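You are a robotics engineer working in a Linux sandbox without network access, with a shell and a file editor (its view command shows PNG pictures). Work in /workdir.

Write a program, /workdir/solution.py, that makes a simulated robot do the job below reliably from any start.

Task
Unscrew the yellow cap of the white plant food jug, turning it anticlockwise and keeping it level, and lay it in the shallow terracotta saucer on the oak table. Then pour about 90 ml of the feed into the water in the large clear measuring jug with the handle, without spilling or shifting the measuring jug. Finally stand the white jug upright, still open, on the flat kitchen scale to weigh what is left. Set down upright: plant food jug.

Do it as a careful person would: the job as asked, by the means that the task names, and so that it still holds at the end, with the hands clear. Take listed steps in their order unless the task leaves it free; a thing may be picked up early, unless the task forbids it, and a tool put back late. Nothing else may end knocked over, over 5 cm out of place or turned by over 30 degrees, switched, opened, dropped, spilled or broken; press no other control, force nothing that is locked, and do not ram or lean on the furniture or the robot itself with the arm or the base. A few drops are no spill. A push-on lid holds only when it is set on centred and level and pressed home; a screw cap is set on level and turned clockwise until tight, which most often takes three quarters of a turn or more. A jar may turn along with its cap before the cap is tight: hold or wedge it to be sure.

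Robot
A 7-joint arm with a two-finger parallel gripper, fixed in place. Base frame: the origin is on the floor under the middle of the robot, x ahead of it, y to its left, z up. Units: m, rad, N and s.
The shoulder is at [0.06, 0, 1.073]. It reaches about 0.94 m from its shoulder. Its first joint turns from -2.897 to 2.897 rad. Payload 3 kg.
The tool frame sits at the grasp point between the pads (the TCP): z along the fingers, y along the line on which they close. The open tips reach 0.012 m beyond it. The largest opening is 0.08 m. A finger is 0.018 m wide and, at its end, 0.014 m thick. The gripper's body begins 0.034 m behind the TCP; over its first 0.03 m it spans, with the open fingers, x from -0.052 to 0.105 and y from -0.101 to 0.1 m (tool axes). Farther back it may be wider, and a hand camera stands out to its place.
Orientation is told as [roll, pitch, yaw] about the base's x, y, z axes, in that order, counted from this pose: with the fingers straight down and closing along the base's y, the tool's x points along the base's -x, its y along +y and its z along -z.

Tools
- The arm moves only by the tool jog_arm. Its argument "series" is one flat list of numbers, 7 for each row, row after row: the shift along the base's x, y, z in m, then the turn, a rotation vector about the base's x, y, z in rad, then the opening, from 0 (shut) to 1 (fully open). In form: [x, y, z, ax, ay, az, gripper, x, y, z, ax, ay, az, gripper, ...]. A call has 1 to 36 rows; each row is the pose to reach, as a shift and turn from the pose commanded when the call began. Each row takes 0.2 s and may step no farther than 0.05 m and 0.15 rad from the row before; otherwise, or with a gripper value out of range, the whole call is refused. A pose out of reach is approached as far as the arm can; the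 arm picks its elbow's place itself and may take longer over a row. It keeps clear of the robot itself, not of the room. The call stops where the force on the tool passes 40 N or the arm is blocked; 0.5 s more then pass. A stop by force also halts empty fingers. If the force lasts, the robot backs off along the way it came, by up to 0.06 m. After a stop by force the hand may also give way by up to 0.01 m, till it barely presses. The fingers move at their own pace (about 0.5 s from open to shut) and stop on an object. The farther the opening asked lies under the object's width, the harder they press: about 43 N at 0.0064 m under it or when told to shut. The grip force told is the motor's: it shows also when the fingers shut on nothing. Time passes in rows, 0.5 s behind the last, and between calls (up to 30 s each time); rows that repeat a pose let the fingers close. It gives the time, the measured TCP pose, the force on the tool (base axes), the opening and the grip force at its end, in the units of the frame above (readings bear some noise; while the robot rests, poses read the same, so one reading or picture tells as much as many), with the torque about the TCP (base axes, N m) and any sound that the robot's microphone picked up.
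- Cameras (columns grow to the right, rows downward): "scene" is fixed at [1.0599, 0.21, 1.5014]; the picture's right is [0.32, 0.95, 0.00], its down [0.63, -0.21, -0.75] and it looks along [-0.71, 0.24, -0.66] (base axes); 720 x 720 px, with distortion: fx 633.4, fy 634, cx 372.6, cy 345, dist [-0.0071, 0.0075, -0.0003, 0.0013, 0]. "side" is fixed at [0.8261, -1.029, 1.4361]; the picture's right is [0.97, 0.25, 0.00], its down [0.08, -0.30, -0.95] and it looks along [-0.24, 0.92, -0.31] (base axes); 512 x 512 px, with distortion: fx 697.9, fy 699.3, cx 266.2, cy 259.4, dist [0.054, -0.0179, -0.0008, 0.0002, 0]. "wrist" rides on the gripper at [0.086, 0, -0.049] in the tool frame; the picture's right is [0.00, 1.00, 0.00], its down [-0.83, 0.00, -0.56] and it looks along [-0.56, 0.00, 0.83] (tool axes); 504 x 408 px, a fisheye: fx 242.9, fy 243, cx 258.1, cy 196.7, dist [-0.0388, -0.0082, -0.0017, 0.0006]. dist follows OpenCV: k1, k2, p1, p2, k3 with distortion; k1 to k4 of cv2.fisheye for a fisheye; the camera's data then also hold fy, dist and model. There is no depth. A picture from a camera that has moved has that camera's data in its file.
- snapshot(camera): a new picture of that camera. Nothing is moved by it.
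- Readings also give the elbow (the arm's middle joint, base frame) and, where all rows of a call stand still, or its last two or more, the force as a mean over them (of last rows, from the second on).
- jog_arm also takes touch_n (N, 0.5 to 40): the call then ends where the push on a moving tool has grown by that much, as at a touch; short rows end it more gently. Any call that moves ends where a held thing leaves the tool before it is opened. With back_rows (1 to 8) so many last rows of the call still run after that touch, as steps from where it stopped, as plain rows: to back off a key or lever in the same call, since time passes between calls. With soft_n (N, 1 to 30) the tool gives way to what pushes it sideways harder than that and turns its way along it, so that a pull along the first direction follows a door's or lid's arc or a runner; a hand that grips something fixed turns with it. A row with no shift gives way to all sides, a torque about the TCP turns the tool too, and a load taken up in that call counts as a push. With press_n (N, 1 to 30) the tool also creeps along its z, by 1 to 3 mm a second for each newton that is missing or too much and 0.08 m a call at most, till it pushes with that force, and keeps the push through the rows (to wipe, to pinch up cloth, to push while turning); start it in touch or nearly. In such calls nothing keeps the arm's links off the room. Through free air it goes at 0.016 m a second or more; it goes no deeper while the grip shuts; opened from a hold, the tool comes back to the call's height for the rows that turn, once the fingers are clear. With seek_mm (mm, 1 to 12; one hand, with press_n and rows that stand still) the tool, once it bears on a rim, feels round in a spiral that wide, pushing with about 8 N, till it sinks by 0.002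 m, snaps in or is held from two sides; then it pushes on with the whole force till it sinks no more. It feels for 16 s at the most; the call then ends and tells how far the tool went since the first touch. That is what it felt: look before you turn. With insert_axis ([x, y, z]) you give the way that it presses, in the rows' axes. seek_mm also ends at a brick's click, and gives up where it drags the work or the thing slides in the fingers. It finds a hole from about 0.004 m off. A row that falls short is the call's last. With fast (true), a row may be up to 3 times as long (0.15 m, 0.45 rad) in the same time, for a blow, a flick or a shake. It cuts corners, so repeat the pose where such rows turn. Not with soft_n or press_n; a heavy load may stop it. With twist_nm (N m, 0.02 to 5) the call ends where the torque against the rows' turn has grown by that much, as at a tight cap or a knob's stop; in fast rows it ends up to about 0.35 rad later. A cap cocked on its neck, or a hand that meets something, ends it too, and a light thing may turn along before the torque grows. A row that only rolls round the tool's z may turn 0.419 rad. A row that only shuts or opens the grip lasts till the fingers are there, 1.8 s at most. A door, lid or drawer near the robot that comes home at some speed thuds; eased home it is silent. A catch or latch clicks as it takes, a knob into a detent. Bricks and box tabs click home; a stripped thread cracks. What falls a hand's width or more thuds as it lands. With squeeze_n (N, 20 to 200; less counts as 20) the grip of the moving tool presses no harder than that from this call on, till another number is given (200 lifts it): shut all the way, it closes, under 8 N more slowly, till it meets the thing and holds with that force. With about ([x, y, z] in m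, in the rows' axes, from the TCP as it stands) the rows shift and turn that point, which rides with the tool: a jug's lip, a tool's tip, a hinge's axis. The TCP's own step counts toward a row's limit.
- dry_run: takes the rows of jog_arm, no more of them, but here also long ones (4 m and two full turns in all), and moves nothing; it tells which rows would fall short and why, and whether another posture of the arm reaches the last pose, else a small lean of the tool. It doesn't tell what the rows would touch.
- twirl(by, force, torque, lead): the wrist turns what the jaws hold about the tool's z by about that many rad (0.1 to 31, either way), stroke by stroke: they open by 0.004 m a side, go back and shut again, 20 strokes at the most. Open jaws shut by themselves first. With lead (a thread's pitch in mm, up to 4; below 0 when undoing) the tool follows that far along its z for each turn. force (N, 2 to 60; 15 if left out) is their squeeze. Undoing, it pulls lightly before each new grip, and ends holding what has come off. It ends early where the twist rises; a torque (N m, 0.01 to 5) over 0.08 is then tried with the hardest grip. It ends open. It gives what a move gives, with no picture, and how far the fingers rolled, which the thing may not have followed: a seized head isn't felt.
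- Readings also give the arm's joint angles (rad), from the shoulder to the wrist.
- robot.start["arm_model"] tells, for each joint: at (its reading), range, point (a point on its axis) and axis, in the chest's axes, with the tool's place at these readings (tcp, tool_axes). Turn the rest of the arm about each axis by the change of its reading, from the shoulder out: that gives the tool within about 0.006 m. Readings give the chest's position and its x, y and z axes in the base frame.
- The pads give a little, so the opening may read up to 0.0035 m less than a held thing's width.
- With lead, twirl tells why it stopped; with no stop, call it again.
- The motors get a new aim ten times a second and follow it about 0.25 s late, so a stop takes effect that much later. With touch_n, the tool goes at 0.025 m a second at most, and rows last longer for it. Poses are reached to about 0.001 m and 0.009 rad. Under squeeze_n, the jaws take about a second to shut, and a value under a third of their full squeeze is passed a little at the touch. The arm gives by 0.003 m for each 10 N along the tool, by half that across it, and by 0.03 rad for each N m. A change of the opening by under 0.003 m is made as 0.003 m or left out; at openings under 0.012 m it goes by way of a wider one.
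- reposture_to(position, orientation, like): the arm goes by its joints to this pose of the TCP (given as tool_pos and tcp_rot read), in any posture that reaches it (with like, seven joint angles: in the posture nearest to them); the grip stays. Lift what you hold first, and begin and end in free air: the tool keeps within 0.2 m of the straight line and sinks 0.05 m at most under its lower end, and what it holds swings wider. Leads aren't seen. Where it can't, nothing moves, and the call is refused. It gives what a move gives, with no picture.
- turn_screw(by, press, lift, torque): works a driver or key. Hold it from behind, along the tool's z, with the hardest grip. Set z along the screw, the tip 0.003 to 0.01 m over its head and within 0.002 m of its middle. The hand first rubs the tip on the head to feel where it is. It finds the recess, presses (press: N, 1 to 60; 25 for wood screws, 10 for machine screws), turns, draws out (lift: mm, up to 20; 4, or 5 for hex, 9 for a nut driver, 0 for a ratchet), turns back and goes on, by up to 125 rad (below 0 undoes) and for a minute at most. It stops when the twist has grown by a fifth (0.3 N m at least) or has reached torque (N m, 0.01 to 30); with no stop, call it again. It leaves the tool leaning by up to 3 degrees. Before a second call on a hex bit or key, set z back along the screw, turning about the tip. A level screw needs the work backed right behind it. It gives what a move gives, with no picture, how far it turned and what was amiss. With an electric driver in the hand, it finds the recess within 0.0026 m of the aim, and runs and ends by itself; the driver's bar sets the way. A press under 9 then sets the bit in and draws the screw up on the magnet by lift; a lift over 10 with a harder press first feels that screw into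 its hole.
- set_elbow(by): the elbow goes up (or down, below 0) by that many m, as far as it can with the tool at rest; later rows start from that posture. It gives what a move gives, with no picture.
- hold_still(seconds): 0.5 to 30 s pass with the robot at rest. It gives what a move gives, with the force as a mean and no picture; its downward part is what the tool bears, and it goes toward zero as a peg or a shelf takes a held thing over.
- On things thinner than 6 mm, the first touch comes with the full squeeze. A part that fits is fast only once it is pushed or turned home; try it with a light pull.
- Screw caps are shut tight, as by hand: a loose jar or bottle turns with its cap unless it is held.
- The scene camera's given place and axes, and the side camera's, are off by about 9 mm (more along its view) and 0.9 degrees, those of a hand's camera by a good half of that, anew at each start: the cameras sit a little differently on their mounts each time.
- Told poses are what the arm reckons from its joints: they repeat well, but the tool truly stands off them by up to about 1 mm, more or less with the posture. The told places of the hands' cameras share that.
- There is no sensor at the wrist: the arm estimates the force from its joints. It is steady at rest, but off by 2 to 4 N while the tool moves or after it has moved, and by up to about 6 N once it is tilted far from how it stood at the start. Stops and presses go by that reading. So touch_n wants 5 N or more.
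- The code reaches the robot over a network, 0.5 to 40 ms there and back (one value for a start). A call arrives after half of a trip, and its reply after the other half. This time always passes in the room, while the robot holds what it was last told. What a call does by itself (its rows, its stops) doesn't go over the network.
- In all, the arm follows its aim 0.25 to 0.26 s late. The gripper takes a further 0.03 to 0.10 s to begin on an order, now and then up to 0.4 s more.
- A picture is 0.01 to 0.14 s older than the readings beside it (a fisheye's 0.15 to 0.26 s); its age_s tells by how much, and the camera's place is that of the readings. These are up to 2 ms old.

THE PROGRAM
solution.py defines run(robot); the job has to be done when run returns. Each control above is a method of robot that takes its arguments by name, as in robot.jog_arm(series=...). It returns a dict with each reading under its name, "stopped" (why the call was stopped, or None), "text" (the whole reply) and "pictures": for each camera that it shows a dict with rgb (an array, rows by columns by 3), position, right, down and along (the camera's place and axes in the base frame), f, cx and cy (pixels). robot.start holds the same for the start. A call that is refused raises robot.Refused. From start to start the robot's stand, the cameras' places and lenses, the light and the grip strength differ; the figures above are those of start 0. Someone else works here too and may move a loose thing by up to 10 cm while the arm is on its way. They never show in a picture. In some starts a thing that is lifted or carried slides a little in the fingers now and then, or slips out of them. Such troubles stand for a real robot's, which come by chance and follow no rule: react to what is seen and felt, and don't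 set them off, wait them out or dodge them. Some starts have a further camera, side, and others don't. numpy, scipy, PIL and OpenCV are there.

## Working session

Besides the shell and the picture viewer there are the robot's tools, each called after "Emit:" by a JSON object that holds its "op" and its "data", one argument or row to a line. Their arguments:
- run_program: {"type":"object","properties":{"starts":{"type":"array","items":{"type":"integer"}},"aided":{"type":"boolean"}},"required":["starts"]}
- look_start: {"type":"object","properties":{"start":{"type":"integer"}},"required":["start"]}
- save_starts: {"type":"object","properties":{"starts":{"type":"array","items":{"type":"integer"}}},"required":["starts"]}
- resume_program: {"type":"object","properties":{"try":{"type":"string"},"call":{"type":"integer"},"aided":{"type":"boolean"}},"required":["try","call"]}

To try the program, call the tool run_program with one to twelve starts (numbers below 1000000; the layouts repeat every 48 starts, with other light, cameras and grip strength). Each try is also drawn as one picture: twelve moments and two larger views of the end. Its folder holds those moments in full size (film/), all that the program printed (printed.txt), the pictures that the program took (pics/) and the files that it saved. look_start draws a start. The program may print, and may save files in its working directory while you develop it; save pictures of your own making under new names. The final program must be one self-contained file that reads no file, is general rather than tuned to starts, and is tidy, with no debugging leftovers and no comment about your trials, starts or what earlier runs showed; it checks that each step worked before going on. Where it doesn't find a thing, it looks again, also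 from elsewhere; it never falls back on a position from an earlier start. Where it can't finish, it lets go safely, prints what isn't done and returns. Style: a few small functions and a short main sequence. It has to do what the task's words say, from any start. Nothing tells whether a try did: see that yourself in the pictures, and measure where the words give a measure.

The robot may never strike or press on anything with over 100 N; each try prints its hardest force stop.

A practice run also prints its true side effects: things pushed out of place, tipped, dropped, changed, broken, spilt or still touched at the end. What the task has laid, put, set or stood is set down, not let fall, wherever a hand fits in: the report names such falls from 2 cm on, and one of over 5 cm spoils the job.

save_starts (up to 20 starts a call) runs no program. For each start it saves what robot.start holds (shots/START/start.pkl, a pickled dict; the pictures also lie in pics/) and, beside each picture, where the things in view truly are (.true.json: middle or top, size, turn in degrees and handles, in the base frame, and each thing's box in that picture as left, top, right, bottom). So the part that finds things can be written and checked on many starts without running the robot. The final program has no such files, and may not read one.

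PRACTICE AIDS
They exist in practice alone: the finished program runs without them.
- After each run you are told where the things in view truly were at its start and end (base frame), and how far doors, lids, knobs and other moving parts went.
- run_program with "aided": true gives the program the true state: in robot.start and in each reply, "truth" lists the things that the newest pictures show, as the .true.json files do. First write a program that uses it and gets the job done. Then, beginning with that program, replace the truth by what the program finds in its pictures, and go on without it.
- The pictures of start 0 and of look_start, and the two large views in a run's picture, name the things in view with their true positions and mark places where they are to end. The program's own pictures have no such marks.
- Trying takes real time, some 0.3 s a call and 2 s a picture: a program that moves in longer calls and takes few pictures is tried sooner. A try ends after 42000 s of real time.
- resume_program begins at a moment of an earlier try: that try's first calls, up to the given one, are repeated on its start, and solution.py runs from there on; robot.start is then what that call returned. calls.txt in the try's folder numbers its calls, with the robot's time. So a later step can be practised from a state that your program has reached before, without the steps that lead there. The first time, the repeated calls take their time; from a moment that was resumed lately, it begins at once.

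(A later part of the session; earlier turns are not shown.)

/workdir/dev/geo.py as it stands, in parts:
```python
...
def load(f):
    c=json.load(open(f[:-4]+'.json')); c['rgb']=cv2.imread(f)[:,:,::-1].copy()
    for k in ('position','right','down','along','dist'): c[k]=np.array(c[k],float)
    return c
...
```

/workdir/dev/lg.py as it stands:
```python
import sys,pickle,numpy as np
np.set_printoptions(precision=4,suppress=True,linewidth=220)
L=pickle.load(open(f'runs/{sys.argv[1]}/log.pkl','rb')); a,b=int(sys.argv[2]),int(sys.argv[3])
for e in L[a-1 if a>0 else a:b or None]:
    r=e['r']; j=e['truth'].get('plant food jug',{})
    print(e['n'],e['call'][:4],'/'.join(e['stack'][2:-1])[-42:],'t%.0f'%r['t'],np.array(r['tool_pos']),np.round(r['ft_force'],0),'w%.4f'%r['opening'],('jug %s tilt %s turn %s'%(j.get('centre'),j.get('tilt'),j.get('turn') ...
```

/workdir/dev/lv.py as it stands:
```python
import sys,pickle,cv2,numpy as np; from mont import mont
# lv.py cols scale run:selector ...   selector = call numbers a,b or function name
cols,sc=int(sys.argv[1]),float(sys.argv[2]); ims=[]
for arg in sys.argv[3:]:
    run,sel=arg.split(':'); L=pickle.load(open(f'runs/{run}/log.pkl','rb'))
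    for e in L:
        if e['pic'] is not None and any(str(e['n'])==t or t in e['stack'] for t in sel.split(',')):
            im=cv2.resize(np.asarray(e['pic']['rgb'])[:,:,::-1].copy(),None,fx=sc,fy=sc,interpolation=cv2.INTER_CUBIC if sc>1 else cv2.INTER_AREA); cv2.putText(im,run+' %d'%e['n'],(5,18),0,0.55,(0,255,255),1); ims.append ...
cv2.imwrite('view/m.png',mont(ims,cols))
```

```bash
cd /workdir; export PYTHONPATH=$PYTHONPATH:dev; python dev/lg.py 040_start38 28 42 | cut -c1-200; python - <<'E'
import pickle
L=pickle.load(open('runs/040_start38/log.pkl','rb'))
print(L[32]['r']['text'][:400]); print([ (e['n'],e['truth'].get('lid')) for e in L if e['cam']=='wrist' and e['n']>33][:3])
for r in (34,35,37):
    L=pickle.load(open(f'runs/040_start{r}/log.pkl','rb')); i0=next(i for i,e in enumerate(L) if 'do_pour' in e['stack'])
    J=[e for e in L[i0-1:] if e['call']!='snapshot']
    print(r,' '.join('%s:%d'%('hold' if b['call'][0]=='h' else b['stack'][-2][:3],round(b['real']/(b['r']['t']-a['r']['t']))) for a,b in zip(J,J[1:])))
E
python dev/lv.py 3 1.2 040_start38:37,39,41,43,45,47
```

```text
28 jog_ run/unscrew_cap/loosen_cap/jaws t57 [0.3559 0.4961 0.9359] [2. 4. 2.] w0.0475  
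29 snap run/unscrew_cap/loosen_cap t57 [0.3559 0.4961 0.9359] [2. 4. 2.] w0.0475 jug [0.356, 0.496, 0.845] tilt 0 turn None 
30 jog_ run/unscrew_cap/shift t58 [0.3552 0.4957 0.936 ] [3. 3. 0.] w0.0475  
31 jog_ run/unscrew_cap t66 [0.3543 0.4956 0.9386] [ 0.  2. -1.] w0.0475  real 11
32 jog_ run/unscrew_cap/shift t67 [0.3542 0.4955 0.9473] [-0.  1. -0.] w0.0475  
33 jog_ run/unscrew_cap/shift t69 [0.354  0.4955 0.9689] [-0.  1.  0.] w0.0000  
34 jog_ run/rest_cap/go/travel t72 [0.5461 0.3606 0.9689] [-2.  1.  1.] w0.0000  
35 jog_ run/rest_cap/go/travel t74 [0.546  0.3607 1.0201] [ 0.  0. -1.] w0.0800  
36 jog_ /locate/locate/look_down/look_at/go/travel t77 [0.331  0.4795 1.0832] [-1. -0.  1.] w0.0800  
37 snap run/locate/locate/look_down/look_at t77 [0.331  0.4795 1.0832] [-1. -0.  1.] w0.0800 jug [0.355, 0.496, 0.845] tilt 0 turn None 
38 jog_ /locate/locate/look_down/look_at/go/travel t80 [0.4537 0.6676 1.0836] [-2.  1.  1.] w0.0800  
39 snap run/locate/locate/look_down/look_at t80 [0.4537 0.6676 1.0836] [-2.  1.  1.] w0.0800 jug [0.355, 0.496, 0.845] tilt 0 turn None 
40 jog_ run/park_jug/look_down/look_at/go/travel t84 [0.6839 0.2572 1.0833] [-2.  0.  0.] w0.0800  
41 snap run/park_jug/look_down/look_at t84 [0.6839 0.2572 1.0833] [-2.  0.  0.] w0.0800 jug [0.355, 0.496, 0.845] tilt 0 turn None 
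42 jog_ /locate/locate/look_down/look_at/go/travel t89 [0.3309 0.4789 1.0838] [-0.  1.  0.] w0.0800  
t: 68.9
tool_pos: [0.354, 0.4955, 0.9689]
tcp_rot: [0.003, 0.004, -1.953]
ft_force: [-0.3, 0.7, 0.2]
wrist_torque: [-0.16, 0.01, -0.02]
opening: 0.0
grasp_force: 26.4
joint angles: [1.29, 0.208, -0.262, 2.087, 0.066, 0.85, -3.341]
elbow: [0.1199, 0.132, 1.3661]
joints allow a turn about the tool's z of: [5.934, -0.349]
chest position: [0.0001, 0.0001, 1.073]
chest axes: [[1.0, 0.0, 0.0], [0.0, 1.0
[(37, {'name': 'lid', 'centre': [0.355, 0.497, 0.934], 'size': [0.048, 0.048, 0.022], 'yaw': -87.0, 'tilt': 0, 'foot_top_z': [0.923, 0.945]}), (39, {'name': 'lid', 'centre': [0.355, 0.497, 0.934], 'size': [0.048, 0.048, 0.022], 'yaw': -87.0, 'tilt': 0, 'foot_top_z': [0.923, 0.945]}), (41, {'name': 'lid', 'centre': [0.355, 0.497, 0.934], 'size': [0.048, 0.048, 0.022], 'yaw': -87.0, 'tilt': 0, 'foot_top_z': [0.923, 0.945]})]
34 do_:1 do_:94 do_:137 hold:144 hold:140 do_:132 do_:94 do_:94 do_:98 do_:86 do_:80 do_:78
35 do_:1 do_:103 do_:139 hold:142 hold:135 do_:121 do_:46 do_:52 do_:52 do_:51 do_:40 do_:24 do_:19 do_:21 do_:17
37 do_:1 do_:95 do_:144 hold:135 hold:137 do_:115 hold:48 hold:13 do_:68 do_:96 do_:95
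```

View /workdir/view/m.png

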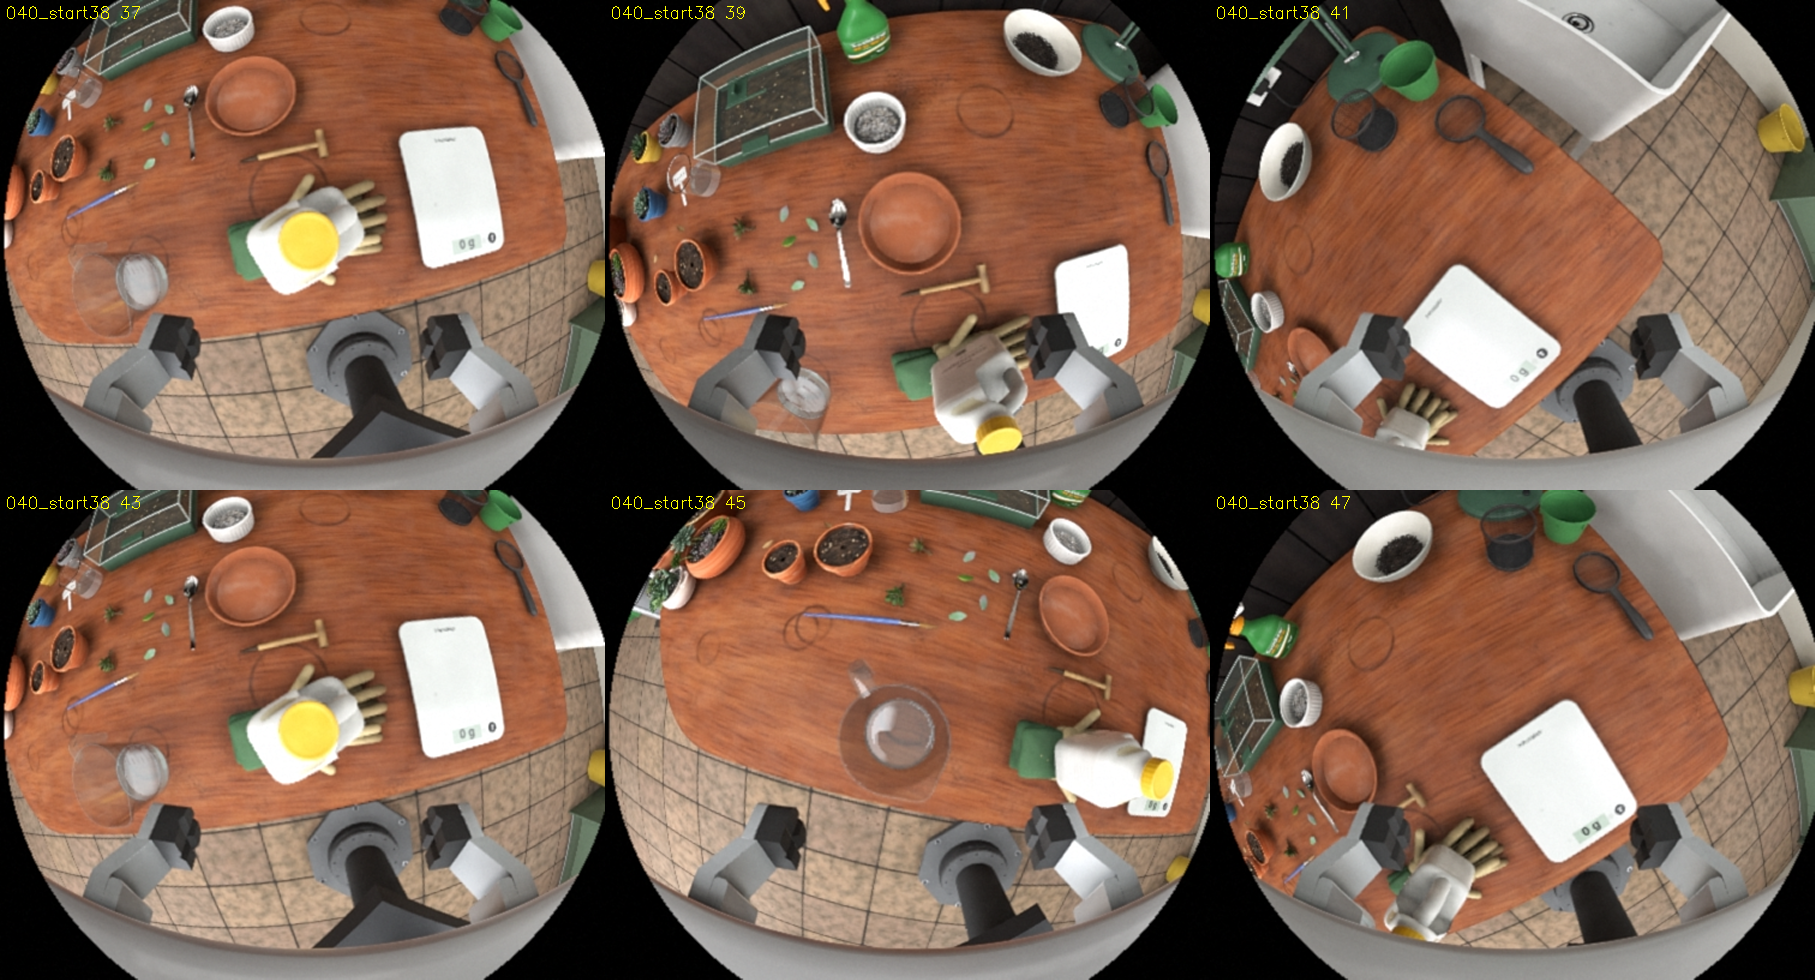

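```bash
cd /workdir; wc -l dev/main.py dev/exp.py dev/wrap.py; sed -n 1,330p dev/main.py
```

```text
  748 dev/main.py
   64 dev/exp.py
   35 dev/wrap.py
  847 total
"""Uncap the plant food jug, lay the cap in the saucer, pour 90 ml into the measuring jug, and weigh the rest."""
import cv2
import numpy as np
from scipy.optimize import least_squares, minimize
from scipy.spatial.transform import Rotation

UP = np.array([0.0, 0.0, 1.0])
SHOULDER = np.array([0.06, 0.0, 0.0])       # the floor under the first joint
LENS = np.array([0.086, 0.0, -0.049])       # the wrist camera's place and line of sight, in tool axes
SIGHT = np.array([-0.56, 0.0, 0.83])
TABLE_Z = 0.72
PAN_Z = TABLE_Z + 0.018
RIM_Z = TABLE_Z + 0.145                     # the measuring jug's rim
CAP_RADIUS, CAP_HEIGHT = 0.024, 0.022
CAP_TOP = 0.191                             # above the jug's foot
CAP_GRIP = 0.007                            # the pads hold the cap this far under its top
# The jug's own axes start under the neck, at its foot: x leads from the handle to the front, z up.
HOOK = np.array([-0.024, 0.0, 0.11])        # pads nearly shut here catch the handle's bar between them and the palm
HOOK_GAP = 0.008                            # shut any farther, they would jam in the handle's hole
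LIP = np.array([0.0215, 0.0, 0.187])
TOE = np.array([0.06, 0.0, 0.0])
SLACK, SAG = 0.04, 0.19                     # the jug's nod against the hand when it stands and when it hangs
DOSE = 90.0                                 # ml


class Failed(Exception):
    """A step did not work."""


# ---------------------------------------------------------------- geometry

def unit(angle):
    return np.stack([np.cos(angle), np.sin(angle), np.zeros_like(angle)], -1)


def at(point, z):
    return np.array([point[0], point[1], z])


def wrap(angle, middle=0.0):
    return (angle - middle + np.pi) % (2 * np.pi) - np.pi + middle


def bearing(point):
    return np.arctan2(point[..., 1], point[..., 0] - SHOULDER[0])


def reach(point):
    return np.hypot(point[..., 1], point[..., 0] - SHOULDER[0])


def polar(angle, radius, z):
    return at(SHOULDER + radius * unit(angle), z)


def spin(vector):
    return Rotation.from_rotvec(vector).as_matrix()


def hand(yaw, pitch=0.0):
    """Tool axes: fingers down, then raised by `pitch` with the camera on top, then turned by `yaw`."""
    return spin(yaw * UP) @ spin([0, pitch, 0]) @ np.diag([-1.0, 1.0, -1.0])


def circle(centre, radius, count=72):
    return centre + radius * unit(np.linspace(0, 2 * np.pi, count, endpoint=False))


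def slab(back, front, z, half=0.0415, corner=0.016):
    return np.vstack([circle(np.array([x, y, z]), corner, 16)
                      for x in (back + corner, front - corner) for y in (corner - half, half - corner)])


def ball(x, z, radius=0.012):
    return np.vstack([circle(np.array([x, 0, z + radius * np.sin(a)]), radius * np.cos(a), 12)
                      for a in np.linspace(-1.2, 1.2, 5)])


JUG_PARTS = [np.vstack(part) for part in (
    (slab(-0.059, 0.059, 0.004), slab(-0.059, 0.059, 0.082)),
    (slab(-0.012, 0.059, 0.08), slab(-0.012, 0.059, 0.125), circle(0.16 * UP, 0.023)),
    (circle(0.16 * UP, 0.0215), circle(0.178 * UP, 0.0215)),
    (ball(-0.045, 0.085), ball(-0.045, 0.12)),
    (ball(-0.045, 0.12), ball(-0.036, 0.137)),
    (ball(-0.036, 0.137), ball(-0.015, 0.148)))]


# ---------------------------------------------------------------- seeing

class View:
    """A picture with its camera model. `fix` corrects the camera's told place and axes."""

    def __init__(self, picture, fix=np.zeros(6)):
        self.picture = picture
        told = np.array([picture[key] for key in ("right", "down", "along")], float)
        self.position = np.array(picture["position"]) + fix[:3] @ told
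        self.axes = spin(fix[3:]) @ told
        self.focus = np.array([picture["f"], picture.get("fy", picture["f"])])
        self.middle = np.array([picture["cx"], picture["cy"]])
        self.fisheye = picture.get("model") == "fisheye"
        self.terms = [1.0] + list(picture.get("dist", [])[:4 if self.fisheye else 2])

    @property
    def rgb(self):
        return np.asarray(self.picture["rgb"], np.float32)

    def bend(self, angle):
        """How far from the picture's middle, in focal lengths, a ray this far off the axis lands."""
        r = angle if self.fisheye else np.tan(np.minimum(angle, 1.0))
        return r * np.polyval(self.terms[::-1], r * r)

    def project(self, points):
        q = (points - self.position) @ self.axes.T
        side = np.hypot(q[..., 0], q[..., 1]) + 1e-12
        angle = np.minimum(np.arctan2(side, q[..., 2]), 1.5)
        return q[..., :2] * (self.bend(angle) / side)[..., None] * self.focus + self.middle

    def on_level(self, pixel, z):
        q = (pixel - self.middle) / self.focus
        side = np.hypot(*q) + 1e-12
        angles = np.linspace(0, 1.5 if self.fisheye else 1.0, 600)
        angle = np.interp(side, self.bend(angles), angles)
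        ray = np.append(q / side * np.sin(angle), np.cos(angle)) @ self.axes
        return self.position + ray * (z - self.position[2]) / min(ray[2], -0.05)

    def sample(self, image, points):
        pixels = self.project(points).astype(np.float32)
        return cv2.remap(image, pixels[..., 0], pixels[..., 1], cv2.INTER_LINEAR)

    def yellow(self):
        r, g, b = cv2.split(cv2.GaussianBlur(self.rgb, (0, 0), 0.7))
        return (np.minimum(r, g) - b) / (np.maximum(r, g) + 25) * (r > 0.9 * g) * (g > 0.62 * r)

    def white(self):
        return np.clip((self.rgb.min(2) / (self.rgb.max(2) + 20) - 0.5) / 0.22, 0, 1)


def blobs(mask, least):
    """The outlines of the mask's patches that span at least so many pixels."""
    outlines = cv2.findContours(mask.astype(np.uint8), cv2.RETR_LIST, cv2.CHAIN_APPROX_NONE)[0]
    return [o[:, 0].astype(np.float32) for o in outlines if cv2.contourArea(cv2.convexHull(o)) >= least]


def round_patches(view, mask, z, radius):
    """Where on level z, over the table, lie the mask's patches of about this radius; the most central first."""
    found = []
    for outline in blobs(mask, 30):
        pixel, size = cv2.minEnclosingCircle(outline)
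        point = view.on_level(np.array(pixel), z)
        expected = cv2.minEnclosingCircle(view.project(circle(point, radius)).astype(np.float32))[1]
        r, g, b = view.sample(view.rgb, circle(at(point, TABLE_Z), 0.13)[None])[0].T
        if (0.7 < size / expected < 1.5 and cv2.contourArea(outline) > 1.5 * size ** 2 and reach(point) < 1.0
                and np.mean(r - g > 0.27 * (r + 15)) > 0.2):
            found.append((np.linalg.norm(pixel - view.middle), point))
    return [point for _, point in sorted(found, key=lambda pair: pair[0])]


def tops_white_jug(view, point):
    return view.sample(view.white(), circle(point - 0.06 * UP, 0.036)[None]).mean() > 0.3


def spot_cap(view):
    """Roughly the top of the yellow cap that sits on a white jug."""
    return next((p for level in (0.36, 0.24)
                 for p in round_patches(view, view.yellow() > level, TABLE_Z + CAP_TOP + 0.015, CAP_RADIUS)
                 if tops_white_jug(view, p)), None)


def spot_loose_cap(view):
    """The middle of the cap where it lies at the table's height."""
    return next((p for level in (0.4, 0.3, 0.22, 0.15)
                 for p in round_patches(view, view.yellow() > level, TABLE_Z + 0.018, CAP_RADIUS)), None)


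def spot_mouth(view):
    """The dark mouth of the open jug."""
    patches = round_patches(view, view.rgb.max(2) < 0.45 * np.percentile(view.rgb, 95), TABLE_Z + 0.18, 0.02)
    return next((p for p in patches if tops_white_jug(view, p)), None)


def extents(pixels):
    """How far the pixels reach in 16 directions: right, down, left and up are 0, 4, 8 and 12."""
    return (pixels @ unit(np.arange(16) * np.pi / 8)[:, :2].T).max(0)


def cap_extents(view, top):
    rings = ((0, CAP_RADIUS - 0.0015), (0.002, CAP_RADIUS), (CAP_HEIGHT, CAP_RADIUS))
    return extents(view.project(np.vstack([circle(top - depth * UP, radius) for depth, radius in rings])))


def cap_outline(view, top):
    """The extents of the yellow patch that best suits a cap about there."""
    fine = cv2.resize(view.yellow(), None, fx=3, fy=3, interpolation=cv2.INTER_CUBIC)
    expected = cap_extents(view, top)
    width = expected[0] + expected[8]
    gaps = [extents((outline - 1) / 3) - expected
            for level in (0.28, 0.21, 0.15) for outline in blobs(fine > level, 2.5 * width ** 2)]
    gaps = [gap for gap in gaps if gap[0] + gap[8] < 0.6 * width and np.abs(gap).max() < 1.5 * width]
    best = min(gaps, key=lambda gap: np.std(gap[:8] + gap[8:]) + 0.2 * np.abs(gap).max(), default=None)
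    return None if best is None else expected + best


def fit_cap(pictures, top, fix):
    """The top of a level cap and the camera's correction, which only several pictures may change."""
    outlines = [cap_outline(View(p, fix), top) for p in pictures]
    if any(outline is None for outline in outlines):
        return None, fix
    leeway = np.repeat([0.014, 0.018], 3) * (1 if len(pictures) > 1 else 0.001)

    def misfit(x):
        gaps = [cap_extents(View(p, x[3:9]), x[:3]) + x[9] - o for p, o in zip(pictures, outlines)]
        return np.concatenate(gaps + [(x[3:9] - fix) / leeway, [x[9] / 0.5]])

    best = least_squares(misfit, np.r_[top, fix, 0], loss="soft_l1", f_scale=0.5, x_scale=[0.001] * 9 + [1])
    return (best.x[:3], best.x[3:9]) if np.abs(best.fun[:-7]).mean() < 1.6 else (None, fix)


def plan_grid(centre, size, step=0.002):
    offsets = np.arange(-size, size + step / 2, step)
    return centre + np.stack([*np.meshgrid(offsets, offsets), np.zeros((len(offsets),) * 2)], -1)


def grid_under(view, z):
    return plan_grid(at(view.on_level(view.middle, z), z), 0.46)


def ring_map(view, grid, radius, z):
    """For each cell of the grid, how well the edges on level z form a circle round it."""
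    plan = np.log(view.sample(cv2.GaussianBlur(view.rgb, (0, 0), 0.7), grid * [1, 1, 0] + z * UP) + 15)
    gy, gx = np.gradient(cv2.GaussianBlur(plan, (0, 0), 0.6), 0.002, axis=(0, 1))
    weight = 1 / ((gx * gx + gy * gy).sum(2) + 200)
    x, y, _ = np.moveaxis(plan_grid(np.zeros(3), 0.084), 2, 0)
    ring = np.exp(-((np.hypot(x, y) - radius) / 0.0025) ** 2)
    kernel = ring / ring.sum() * np.exp(2j * np.arctan2(y, x))
    return (cv2.filter2D((gx * gx - gy * gy).sum(2) * weight, -1, kernel.real)
            + cv2.filter2D(2 * (gx * gy).sum(2) * weight, -1, kernel.imag))


def redness(view, grid, blur):
    """How red the things at the grid's cells look, where 1 is the table's wood."""
    r, g, _ = cv2.split(view.sample(view.rgb, grid))
    red = (r - g) / (r + 15)
    return cv2.GaussianBlur(red / np.median(np.append(red[red > 0.25], 0.4)), (0, 0), blur / 0.002)


def peak(score, grid, least):
    best = np.unravel_index(np.argmax(score), score.shape)
    return grid[best] if score[best] > least else None


def spot_saucer(view):
    grid = grid_under(view, TABLE_Z + 0.008)
    rings = ring_map(view, grid, 0.074, TABLE_Z + 0.028) + 0.5 * ring_map(view, grid, 0.056, TABLE_Z + 0.009)
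    return peak(rings * (redness(view, grid, 0.025) > 0.6), grid, 0.62)


def spot_beaker(view):
    """The measuring jug: a wide rim above a disc of water, with wood all round."""
    grid = grid_under(view, TABLE_Z + 0.015)
    rims, water = ring_map(view, grid, 0.06, RIM_Z), ring_map(view, grid, 0.051, TABLE_Z + 0.03)
    return peak(np.minimum(rims + water, 3.5 * rims) * (redness(view, grid, 0.08) > 0.45), grid, 0.7)


def spot_scale(view):
    """The middle of the pan, which lies a little off the middle of a white slab on the wood, away from its display."""
    grid = grid_under(view, PAN_Z)[::2, ::2]
    white, wood = view.sample(view.white(), grid), 1.0 * (redness(view, grid, 0.002) > 0.6)
    angles, scores = np.radians(np.arange(0, 180, 5)), []
    for angle in angles:
        beyond = (np.abs(plan_grid(np.zeros(3), 0.148, 0.004) @ spin(angle * UP)) - [0.11, 0.085, 1]).max(2)
        inside, border = np.abs(beyond + 0.008) < 0.008, np.abs(beyond - 0.01) < 0.008
        scores.append(cv2.filter2D(white, -1, inside / inside.sum()) * cv2.filter2D(wood, -1, border / border.sum()))
    middle = peak(np.max(scores, 0), grid, 0.55)
    if middle is None:
        return None
    length = unit(angles[np.argmax(np.max(scores, (1, 2)))])
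    strip = plan_grid(np.zeros(3), 1, 0.05) @ [0.06 * np.cross(UP, length), 0.015 * length, UP]
    busy = [view.sample(view.rgb, middle + end * 0.085 * length + strip).std((0, 1)).sum() for end in (1, -1)]
    return middle + length * (-0.017 if busy[0] > busy[1] else 0.017)


def spot_parking(view, saucer):
    """Bare table where the jug is in easy reach and out of the arm's way to the saucer."""
    grid = grid_under(view, TABLE_Z)
    room = 0.002 * cv2.distanceTransform((redness(view, grid, 0.002) > 0.6).astype(np.uint8), cv2.DIST_L2, 5)
    handy = (bearing(grid) < bearing(saucer) - 0.45) & (np.abs(reach(grid) - 0.67) < 0.09)
    return peak(handy * (np.minimum(room, 0.1) - 0.1 * np.abs(reach(grid) - 0.68)), grid, 0.062)


class JugOutline:
    """Scores how well a pose of the jug puts its outline on the white edges in some views."""

    def __init__(self, views):
        self.views = views
        whites = [np.maximum(view.white(), view.yellow() > 0.4) for view in views]
        self.edges = [cv2.GaussianBlur(w, (0, 0), 1) - cv2.GaussianBlur(w, (0, 0), 3) for w in whites]

    def score(self, foot, axes):
        total = 0.0
        for view, edges in zip(self.views, self.edges):
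            mask = np.zeros(edges.shape, np.uint8)
            for part in JUG_PARTS:
                corners = np.round(16 * view.project(foot + part @ axes.T)).astype(np.int32)
                cv2.fillConvexPoly(mask, cv2.convexHull(corners), 255, cv2.LINE_AA, 4)
            total += np.vdot(edges, mask.astype(np.float32)) / 255
        return total

    def heading(self, foot, choices=np.radians(np.arange(0, 360, 3))):
        return max(choices, key=lambda heading: self.score(foot, spin(heading * UP)))

    def refine(self, pose_of, steps):
        """The best pose near pose_of(0), searched in steps of about these sizes."""
        best = np.zeros(len(steps))
        for size in (1.0, -0.5):
            simplex = best + np.vstack([0 * best, size * np.diag(steps)])
            best = minimize(lambda x: -self.score(*pose_of(x)), best, method="Nelder-Mead",
                            options={"initial_simplex": simplex, "maxfev": 40 * len(steps)}).x
        return pose_of(best)


# ---------------------------------------------------------------- moving

class Arm:
    """Keeps the commanded pose, the last readings and the wrist camera's correction."""

    def __init__(self, robot):
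        self.robot, self.grip, self.fix, self.rows_per_call = robot, 1.0, np.zeros(6), 36
        self.read(robot.start)
        self.resync()
```

```bash
cd /workdir; sed -n 330,900p dev/main.py
```

```text
    def read(self, reply):
        self.tcp = np.array(reply["tool_pos"])
        self.axes = Rotation.from_euler("xyz", reply["tcp_rot"]).as_matrix() @ hand(0)
        self.push = reply["ft_force"][2]
        self.width = reply["opening"]
        self.roll = reply["joint angles"][6]

    def resync(self):
        self.aim = self.tcp, self.axes

    def follow(self, poses, **options):
        """Run through the poses; False if the arm was stopped."""
        for first in range(0, len(poses), self.rows_per_call):
            (place, axes), part = self.aim, poses[first:first + self.rows_per_call]
            rows = [[*(p - place), *Rotation.from_matrix(a @ axes.T).as_rotvec(), self.grip] for p, a in part]
            reply = self.robot.jog_arm(series=np.ravel(rows).tolist(), **options)
            self.read(reply)
            if reply["stopped"]:
                self.resync()
                return False
            self.aim = part[-1]
        return True

    def shift(self, offset, turn=0.0, step=0.004, **options):
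        """Go straight by the offset, turning about the vertical."""
        place, axes = self.aim
        count = int(max(np.linalg.norm(offset) / step, abs(turn) / 0.03)) + 1
        shares = np.arange(1, count + 1) / count
        return self.follow([(place + s * offset, spin(s * turn * UP) @ axes) for s in shares], **options)

    def travel(self, goal, axes=None, speed=0.045):
        """Swing smoothly round the shoulder to a pose in free air; False if the arm was stopped."""
        start, now = self.aim
        axes = now if axes is None else axes
        yaws = [wrap(np.arctan2(-now[0, 1], now[1, 1]), bearing(start) - self.roll),
                wrap(np.arctan2(-axes[0, 1], axes[1, 1]), bearing(goal) + 0.35)]
        turn = (yaws[1] - yaws[0]) * UP
        lean = Rotation.from_matrix(spin(-turn) @ axes @ now.T).as_rotvec()
        ends = np.array([[bearing(p), reach(p), p[2]] for p in (start, goal)])
        length = np.linalg.norm((ends[1] - ends[0]) * [ends[:, 1].max(), 1, 1])
        count = int(1.5 * max(length, (abs(turn[2]) + np.linalg.norm(lean)) / 3.2) / speed) + 2
        shares = np.minimum(np.arange(1, count + 3) / count, 1)
        tuck = np.array([0, max(ends[:, 1].mean() - 0.57, 0) if abs(turn[2]) > 2 else 0, 0])
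        if not self.follow([(polar(*(ends[0] + s * (ends[1] - ends[0]) - np.sin(s * np.pi) * tuck)),
                             spin(s * turn) @ spin(s * lean) @ now) for s in shares ** 2 * (3 - 2 * shares)]):
            return False
        self.resync()
        return np.linalg.norm(self.tcp - goal) < 0.02

    def go(self, goal, axes=None, speed=0.045):
        if not self.travel(goal, axes, speed):
            raise Failed("the arm did not get to %s" % np.round(goal, 2))

    def jaws(self, opening, rows=4, **options):
        self.grip = opening
        self.follow([self.aim] * rows, **options)

    def lower(self, force, depth):
        """Sink step by step until something bears this much more of the load; False if nothing does."""
        self.shift(-0.002 * UP)
        free = self.push
        for _ in range(int(depth / 0.002)):
            if not self.shift(-0.002 * UP) or self.push - free > force:
                return True
        return False

    def look(self):
        return View(self.robot.snapshot(camera="wrist")["pictures"]["wrist"], self.fix)

    def look_at(self, point, side, pitch, distance):
        axes = hand(bearing(point) + side, pitch)
        self.go(point - axes @ (LENS + distance * SIGHT), axes)
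        return self.look()

    def look_down(self, point):
        return self.look_at(polar(bearing(point), np.clip(reach(point), 0.55, 0.8), TABLE_Z), 2.7, 0.55, 0.45)


def locate(arm, spot, near, name):
    """Look for a thing from above, near a place and then to both sides, until two pictures agree."""
    for aside in (0.0, 0.4, -0.4, 0.8, -0.8):
        first = spot(arm.look_down(polar(bearing(near) + aside, 0.7 if aside else reach(near), TABLE_Z)))
        second = None if first is None else spot(arm.look_down(first))
        if second is not None and np.linalg.norm(second - first) < 0.04:
            return second
    raise Failed("the %s was not found" % name)


# ---------------------------------------------------------------- the cap

def first_guess(robot):
    """Where a fixed camera shows the cap, or else a place ahead of the hand."""
    found = [spot_cap(View(picture)) for picture in robot.start["pictures"].values()]
    return next((p for p in found if p is not None), polar(bearing(np.array(robot.start["tool_pos"])), 0.65, TABLE_Z))


def survey_jug(arm, near):
    """The cap's top and the jug's heading, from views all round that also calibrate the wrist camera."""
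    for _ in range(3):
        near = locate(arm, spot_cap, near, "capped jug")
        sides = ((2.7, 0.5, 0.26), (2.7, 0.0, 0.18), (1.3, 0.0, 0.24), (0.0, -0.4, 0.21), (-1.0, 0.0, 0.26))
        pictures = [arm.look_at(near, *side).picture for side in sides]
        top, arm.fix = fit_cap(pictures, near, arm.fix)
        if top is not None:
            return top, JugOutline([View(p, arm.fix) for p in pictures]).heading(top - CAP_TOP * UP)
    raise Failed("the cap does not show upright and at rest")


def grip_cap(arm, near):
    """Grip the cap with the wrist wound fully back. Gives the cap's top and the jug's heading."""
    for _ in range(4):
        top, heading = survey_jug(arm, near)
        arm.go(top + 0.06 * UP, hand(bearing(top) - 2.4))
        seen = fit_cap([arm.look().picture], top, arm.fix)[0]
        if seen is not None and np.linalg.norm(seen - top) < 0.012:
            arm.shift(top + 0.03 * UP - arm.tcp, step=0.01)
            if arm.shift((top[2] - CAP_GRIP - arm.tcp[2]) * UP, touch_n=12):
                arm.jaws(0.0, squeeze_n=200)
                if arm.width > 0.042:
                    return top, heading
            arm.jaws(1.0)
            arm.shift(0.07 * UP, step=0.01)
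        near = top
    raise Failed("the cap could not be gripped")


def loosen_cap(arm, top, heading):
    """Press the jug down, so that it stays behind while the cap starts to turn."""
    for extra in (0.0015, 0.002, 0.0025):
        start = arm.aim[1]
        arm.jaws(0.0, rows=12, press_n=30)
        arm.resync()
        arm.shift(-extra * UP)
        arm.shift(0 * UP, turn=0.9)
        arm.jaws(0.0, rows=12, press_n=1)
        arm.resync()
        turn = Rotation.from_matrix(arm.axes @ start.T).as_rotvec()[2]
        followed = JugOutline([arm.look()]).heading(top - CAP_TOP * UP, heading + np.arange(-0.1, 1.0, 0.03)) - heading
        if turn - followed > 0.3:
            return
        arm.shift(0 * UP, turn=-turn)
    raise Failed("the cap would not loosen")


def unscrew_cap(arm, near):
    """Spin the cap off, rising with its thread, and lift it clear. Gives the place of the jug's foot."""
    top, heading = grip_cap(arm, near)
    loosen_cap(arm, top, heading)
    arm.shift(0.0015 * UP)
    place, axes = arm.aim
    arm.follow([(place + s * 0.0023 * UP, spin(s * 4.8 * UP) @ axes) for s in np.arange(1, 37) / 36])
    for _ in range(4):
        resting = arm.push
        arm.shift(0.008 * UP)
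        if arm.push > resting - 9 and arm.width > 0.042:
            arm.shift(0.022 * UP)
            return top - CAP_TOP * UP
        arm.shift(-0.008 * UP)
        arm.read(arm.robot.twirl(by=-8, lead=-3, force=20))
        arm.resync()
        arm.jaws(0.0, rows=6, squeeze_n=25)
    raise Failed("the cap would not come off")


def leaning_hand(point):
    """Fingers that lean outward as much as it takes to reach the point at the table's height."""
    return hand(bearing(point) + np.pi, np.interp(reach(point), [0.7, 0.85], [0.0, 0.61]))


def wipe_off_cap(arm, side, effort):
    """Hold a cap that clings to one pad against the ground, and draw that pad along it and away."""
    away, along = side * arm.axes[:, 1], at(arm.axes[:, 0], 0)
    arm.shift(-0.002 * effort * UP)
    for way in (1, -2, 1) if effort > 1 else ():
        arm.shift(0.012 * way * along, step=0.003)
    arm.shift(0.013 * away, step=0.002)
    arm.shift((0.02 + 0.002 * effort) * UP)
    arm.shift(-0.013 * away)


def release_cap(arm):
    """Set the held cap down, and see that it stays behind when the fingers rise."""
    held = cap_outline(arm.look(), arm.tcp + CAP_GRIP * UP)
    side = 0
    for effort in (0, 1, 2, 3, 0, 1, 2, 3):
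        arm.lower(5, 0.05)
        if effort:
            wipe_off_cap(arm, side, effort)
        else:
            arm.jaws(0.0, squeeze_n=25)
            arm.jaws(0.85)
            arm.shift(0.02 * UP)
        now = cap_outline(arm.look(), arm.tcp + CAP_GRIP * UP)
        if held is None or now is None or now[4] < held[4] - 10:
            return
        side = np.sign(now[0] - now[8] - held[0] + held[8])
    raise Failed("the cap clings to a finger")


def rest_cap(arm, place):
    """Put the cap aside for a while, to free the hand."""
    arm.go(at(place, arm.tcp[2]), leaning_hand(place), speed=0.035)
    if arm.width > 0.042:
        arm.go(place + 0.025 * UP, speed=0.035)
        release_cap(arm)
    arm.grip = 1.0
    arm.go(at(arm.tcp, TABLE_Z + 0.3))


def pick_up_cap(arm, near):
    """Take the loose cap from near a place, or from the table if it lies elsewhere."""
    arm.grip = 1.0
    cap = locate(arm, spot_loose_cap, near, "loose cap")
    cap = at(cap, 0.016 + (near[2] if np.linalg.norm((cap - near)[:2]) < 0.06 else TABLE_Z))
    arm.go(at(cap, TABLE_Z + 0.26), leaning_hand(cap))
    arm.go(cap + 0.035 * UP)
    arm.shift(-0.035 * UP, touch_n=8)
    arm.jaws(0.0, rows=6, squeeze_n=25)
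    arm.shift(0.07 * UP, step=0.01)


def lay_cap_in_saucer(arm, cap, saucer):
    for _ in range(4):
        pick_up_cap(arm, cap)
        arm.travel(polar(bearing(saucer), 0.68, TABLE_Z + 0.2), hand(bearing(saucer) + np.pi, 0.5), speed=0.035)
        seen = spot_saucer(arm.look())
        saucer = locate(arm, spot_saucer, saucer, "saucer") if seen is None else seen
        target = polar(bearing(saucer), min(reach(saucer) - 0.02, 0.875), TABLE_Z + 0.06)
        if arm.width > 0.015 and arm.travel(target + 0.04 * UP, leaning_hand(target), speed=0.03):
            arm.shift(-0.04 * UP, step=0.01)
            release_cap(arm)
        arm.go(polar(bearing(saucer), reach(arm.tcp) - 0.04, TABLE_Z + 0.16))
        view = arm.look_down(saucer)
        laid, seen = spot_loose_cap(view), spot_saucer(view)
        saucer = saucer if seen is None else seen
        if laid is not None and np.linalg.norm((laid - saucer)[:2]) < 0.05:
            return
        cap = cap if laid is None else at(laid, TABLE_Z)
    raise Failed("the cap did not stay in the saucer")


# ---------------------------------------------------------------- the open jug

def survey_open_jug(arm, near):
    """The pose of the open jug, which stands near a place and at its height."""
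    mouth = locate(arm, spot_mouth, near, "open jug")
    foot = at(mouth, near[2])
    sides = ((1.2, 0.0, 0.24), (-0.2, -0.3, 0.22), (-1.6, 0.45, 0.22))
    outline = JugOutline([arm.look_at(foot + 0.18 * UP, *side) for side in sides])
    heading = outline.heading(foot)
    return outline.refine(lambda x: (foot + at(x, 0), spin((heading + x[2]) * UP)), [0.003, 0.003, 0.04])


def still_stands(arm, foot, axes):
    """Whether the jug's outline shows where it was surveyed."""
    outline = JugOutline([arm.look()])
    seen = outline.refine(lambda x: (foot + at(x, 0), axes), [0.004, 0.004])[0]
    return np.linalg.norm(seen - foot) < 0.008 and outline.score(seen, axes) > 60


def hook_pose(foot, axes, nod):
    """The tool's pose that holds the jug from behind in this pose."""
    return foot + axes @ HOOK, axes @ hand(np.pi, np.pi / 2 + nod)


def easy_axes(place, tilt=0.0):
    """The jug's axes that suit the arm at a place."""
    return spin((bearing(place) + 0.9) * UP) @ spin([0, tilt, 0])


def withdraw(arm):
    """Open the jaws, draw them back off the handle and rise above the jug."""
    back = -at(arm.axes[:, 2], 0)
    for _ in range(4):
        arm.jaws(0.55, rows=2)
        if arm.width > 0.04:
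            arm.shift(0.03 * back, step=0.006)
            resting = arm.push
            arm.shift(0.008 * UP)
            if arm.push > resting - 9:
                arm.shift(0.02 * back + 0.08 * UP, step=0.025)
                return arm.go(arm.tcp + 0.09 * UP, spin(np.cross(back, UP)) @ arm.axes)
            arm.shift(-0.01 * UP)
            arm.jaws(HOOK_GAP / 0.08)
            arm.shift(-0.03 * back, step=0.006)
    raise Failed("a finger sticks in the jug's handle")


def lift_jug(arm, near):
    """Hook the fingers round the handle's bar and lift. Gives the place where the jug stood."""
    for depth in (0.001, 0.003, 0.005, 0.001):
        foot, axes = survey_open_jug(arm, near)
        (grip, grip_axes), ahead = hook_pose(foot, axes, SLACK), axes[:, 0]
        arm.grip = 0.55
        arm.go(grip - 0.075 * ahead + 0.16 * UP, spin(0.5 * axes[:, 1]) @ grip_axes)
        if still_stands(arm, foot, axes):
            arm.go(grip - 0.045 * ahead + 0.06 * UP, grip_axes)
            arm.go(grip - 0.03 * ahead, speed=0.025)
            arm.shift(grip + depth * ahead - arm.tcp)
            resting = arm.push
            arm.jaws(HOOK_GAP / 0.08, rows=6, squeeze_n=200)
            if arm.width < HOOK_GAP + 0.003:
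                arm.shift(0.026 * UP, step=0.003)
                if arm.width < HOOK_GAP + 0.004 and arm.push < resting - 10:
                    arm.shift(0.03 * UP, step=0.006)
                    return foot
                arm.shift(-0.026 * UP, step=0.003)
            withdraw(arm)
        near = foot
    raise Failed("the handle could not be gripped")


def stand_jug(arm, place):
    """Carry the jug upright over the things on the table, lower it until its weight is borne, and let go."""
    axes = easy_axes(place)
    arm.go(*hook_pose(at(place, TABLE_Z + 0.08), axes, SAG), speed=0.028)
    arm.go(*hook_pose(place + 0.007 * UP, axes, SAG), speed=0.025)
    if not arm.lower(13, 0.035):
        raise Failed("nothing took the jug's weight")
    grip, grip_axes = arm.aim
    arm.follow([(grip, spin(s * (SAG - SLACK) * axes[:, 1]) @ grip_axes) for s in np.arange(1, 6) / 5])
    withdraw(arm)


def park_jug(arm, foot, saucer):
    """Stand the jug on bare table, out of the arm's way to the saucer."""
    for aside in (0.65, 0.8, 0.5):
        place = spot_parking(arm.look_down(polar(bearing(saucer) - aside, 0.7, TABLE_Z)), saucer)
        if place is not None:
            lift_jug(arm, foot)
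            stand_jug(arm, place)
            return place
    raise Failed("there is no room to stand the jug aside")


def stand_on_scale(arm, pan):
    for _ in range(2):
        stand_jug(arm, pan)
        mouth = spot_mouth(arm.look_at(pan, -2.2, 0.7, 0.42))
        if mouth is not None and np.linalg.norm((mouth - pan)[:2]) < 0.04:
            return
        lift_jug(arm, pan)
    raise Failed("the jug does not show upright on the scale")


# ---------------------------------------------------------------- pouring

def pouring_pose(beaker, degrees):
    """The pose with the hand tipped so far, the jug's lip over the measuring jug and its toe just above the rim.

    The jug hangs ahead of the hand at first, rocks through its play at 34 degrees, and then lies against the palm.
    """
    tilt = np.radians(np.interp(degrees, [-11, 23, 36, 90], [0, 34, 34, 88]))
    axes, ahead = easy_axes(beaker, tilt), easy_axes(beaker)[:, 0]
    lead = min(np.interp(degrees, [46, 54], [0.032, 0.022]), (axes @ (LIP - TOE)) @ ahead / 2)
    foot = at(beaker + lead * ahead - axes @ LIP, RIM_Z + 0.018 - (axes @ TOE)[2])
    return hook_pose(foot, axes, tilt - np.radians(degrees))


def tilt_jug(arm, beaker, start, end, rows):
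    if not arm.follow([pouring_pose(beaker, degrees) for degrees in np.linspace(start, end, rows + 1)[1:]]):
        raise Failed("the arm was stopped while tilting the jug")


def pour(arm, beaker):
    place, axes = pouring_pose(beaker, -11)
    arm.go(at(arm.tcp, place[2]), speed=0.025)
    arm.go(place, axes, speed=0.025)
    do_pour(arm, beaker)
    aside = polar(bearing(beaker) - 0.3, reach(beaker), RIM_Z + 0.018)
    arm.go(*hook_pose(aside, easy_axes(aside), SAG), speed=0.03)


def do_pour(arm, beaker):
    def shots():
        for camera in arm.robot.start["pictures"]:
            if camera != "wrist":
                arm.robot.snapshot(camera=camera)

    plan = PLANS[min(PLANS, key=lambda x: abs(x - arm.robot.start["pictures"]["scene"]["position"][0]))]
    shots()
    tilt_jug(arm, beaker, -11, 14, 8)
    shots()
    arm.rows_per_call = 8
    now = 14
    for goal, rows in [(36, 7)] + plan + [(36, 4), (-11, 8)]:
        if rows:
            tilt_jug(arm, beaker, now, goal, rows)
            now = goal
        else:
            arm.robot.hold_still(seconds=0.5)
        shots()
    arm.look()


H = (0, 0)
PLANS = {0.762: [(44,2),(48,2),(52,2),(56,2),H,H], 0.971: [(46,3),(50,2),(54,2),(58,2),(62,2),H], 0.847: [(50,4),(55,2),(60,2),(65,2),H], 0.697: [(56,5),H,H,H,H,H], 0.786: [(62,6),H,H,H,H], 0.775: [(52,4),H,H,(59,2),H,H]}


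def run(robot):
    arm = Arm(robot)
    try:
        jug = first_guess(robot)
        pan = locate(arm, spot_scale, polar(bearing(jug) - 0.35, 0.7, TABLE_Z), "scale")
        jug = unscrew_cap(arm, jug)
        cap = pan + 0.02 * unit(bearing(pan) + np.pi / 2)
        rest_cap(arm, cap)
        saucer = locate(arm, spot_saucer, jug, "saucer")
        jug = park_jug(arm, jug, saucer)
        lay_cap_in_saucer(arm, cap, saucer)
        beaker = locate(arm, spot_beaker, polar(bearing(saucer) + 0.3, 0.7, TABLE_Z), "measuring jug")
        pan = locate(arm, spot_scale, pan, "scale")
        lift_jug(arm, jug)
        pour(arm, beaker)
        stand_on_scale(arm, pan)
        print("Done.")
    except (Failed, robot.Refused) as trouble:
        print("Not finished:", trouble)
```

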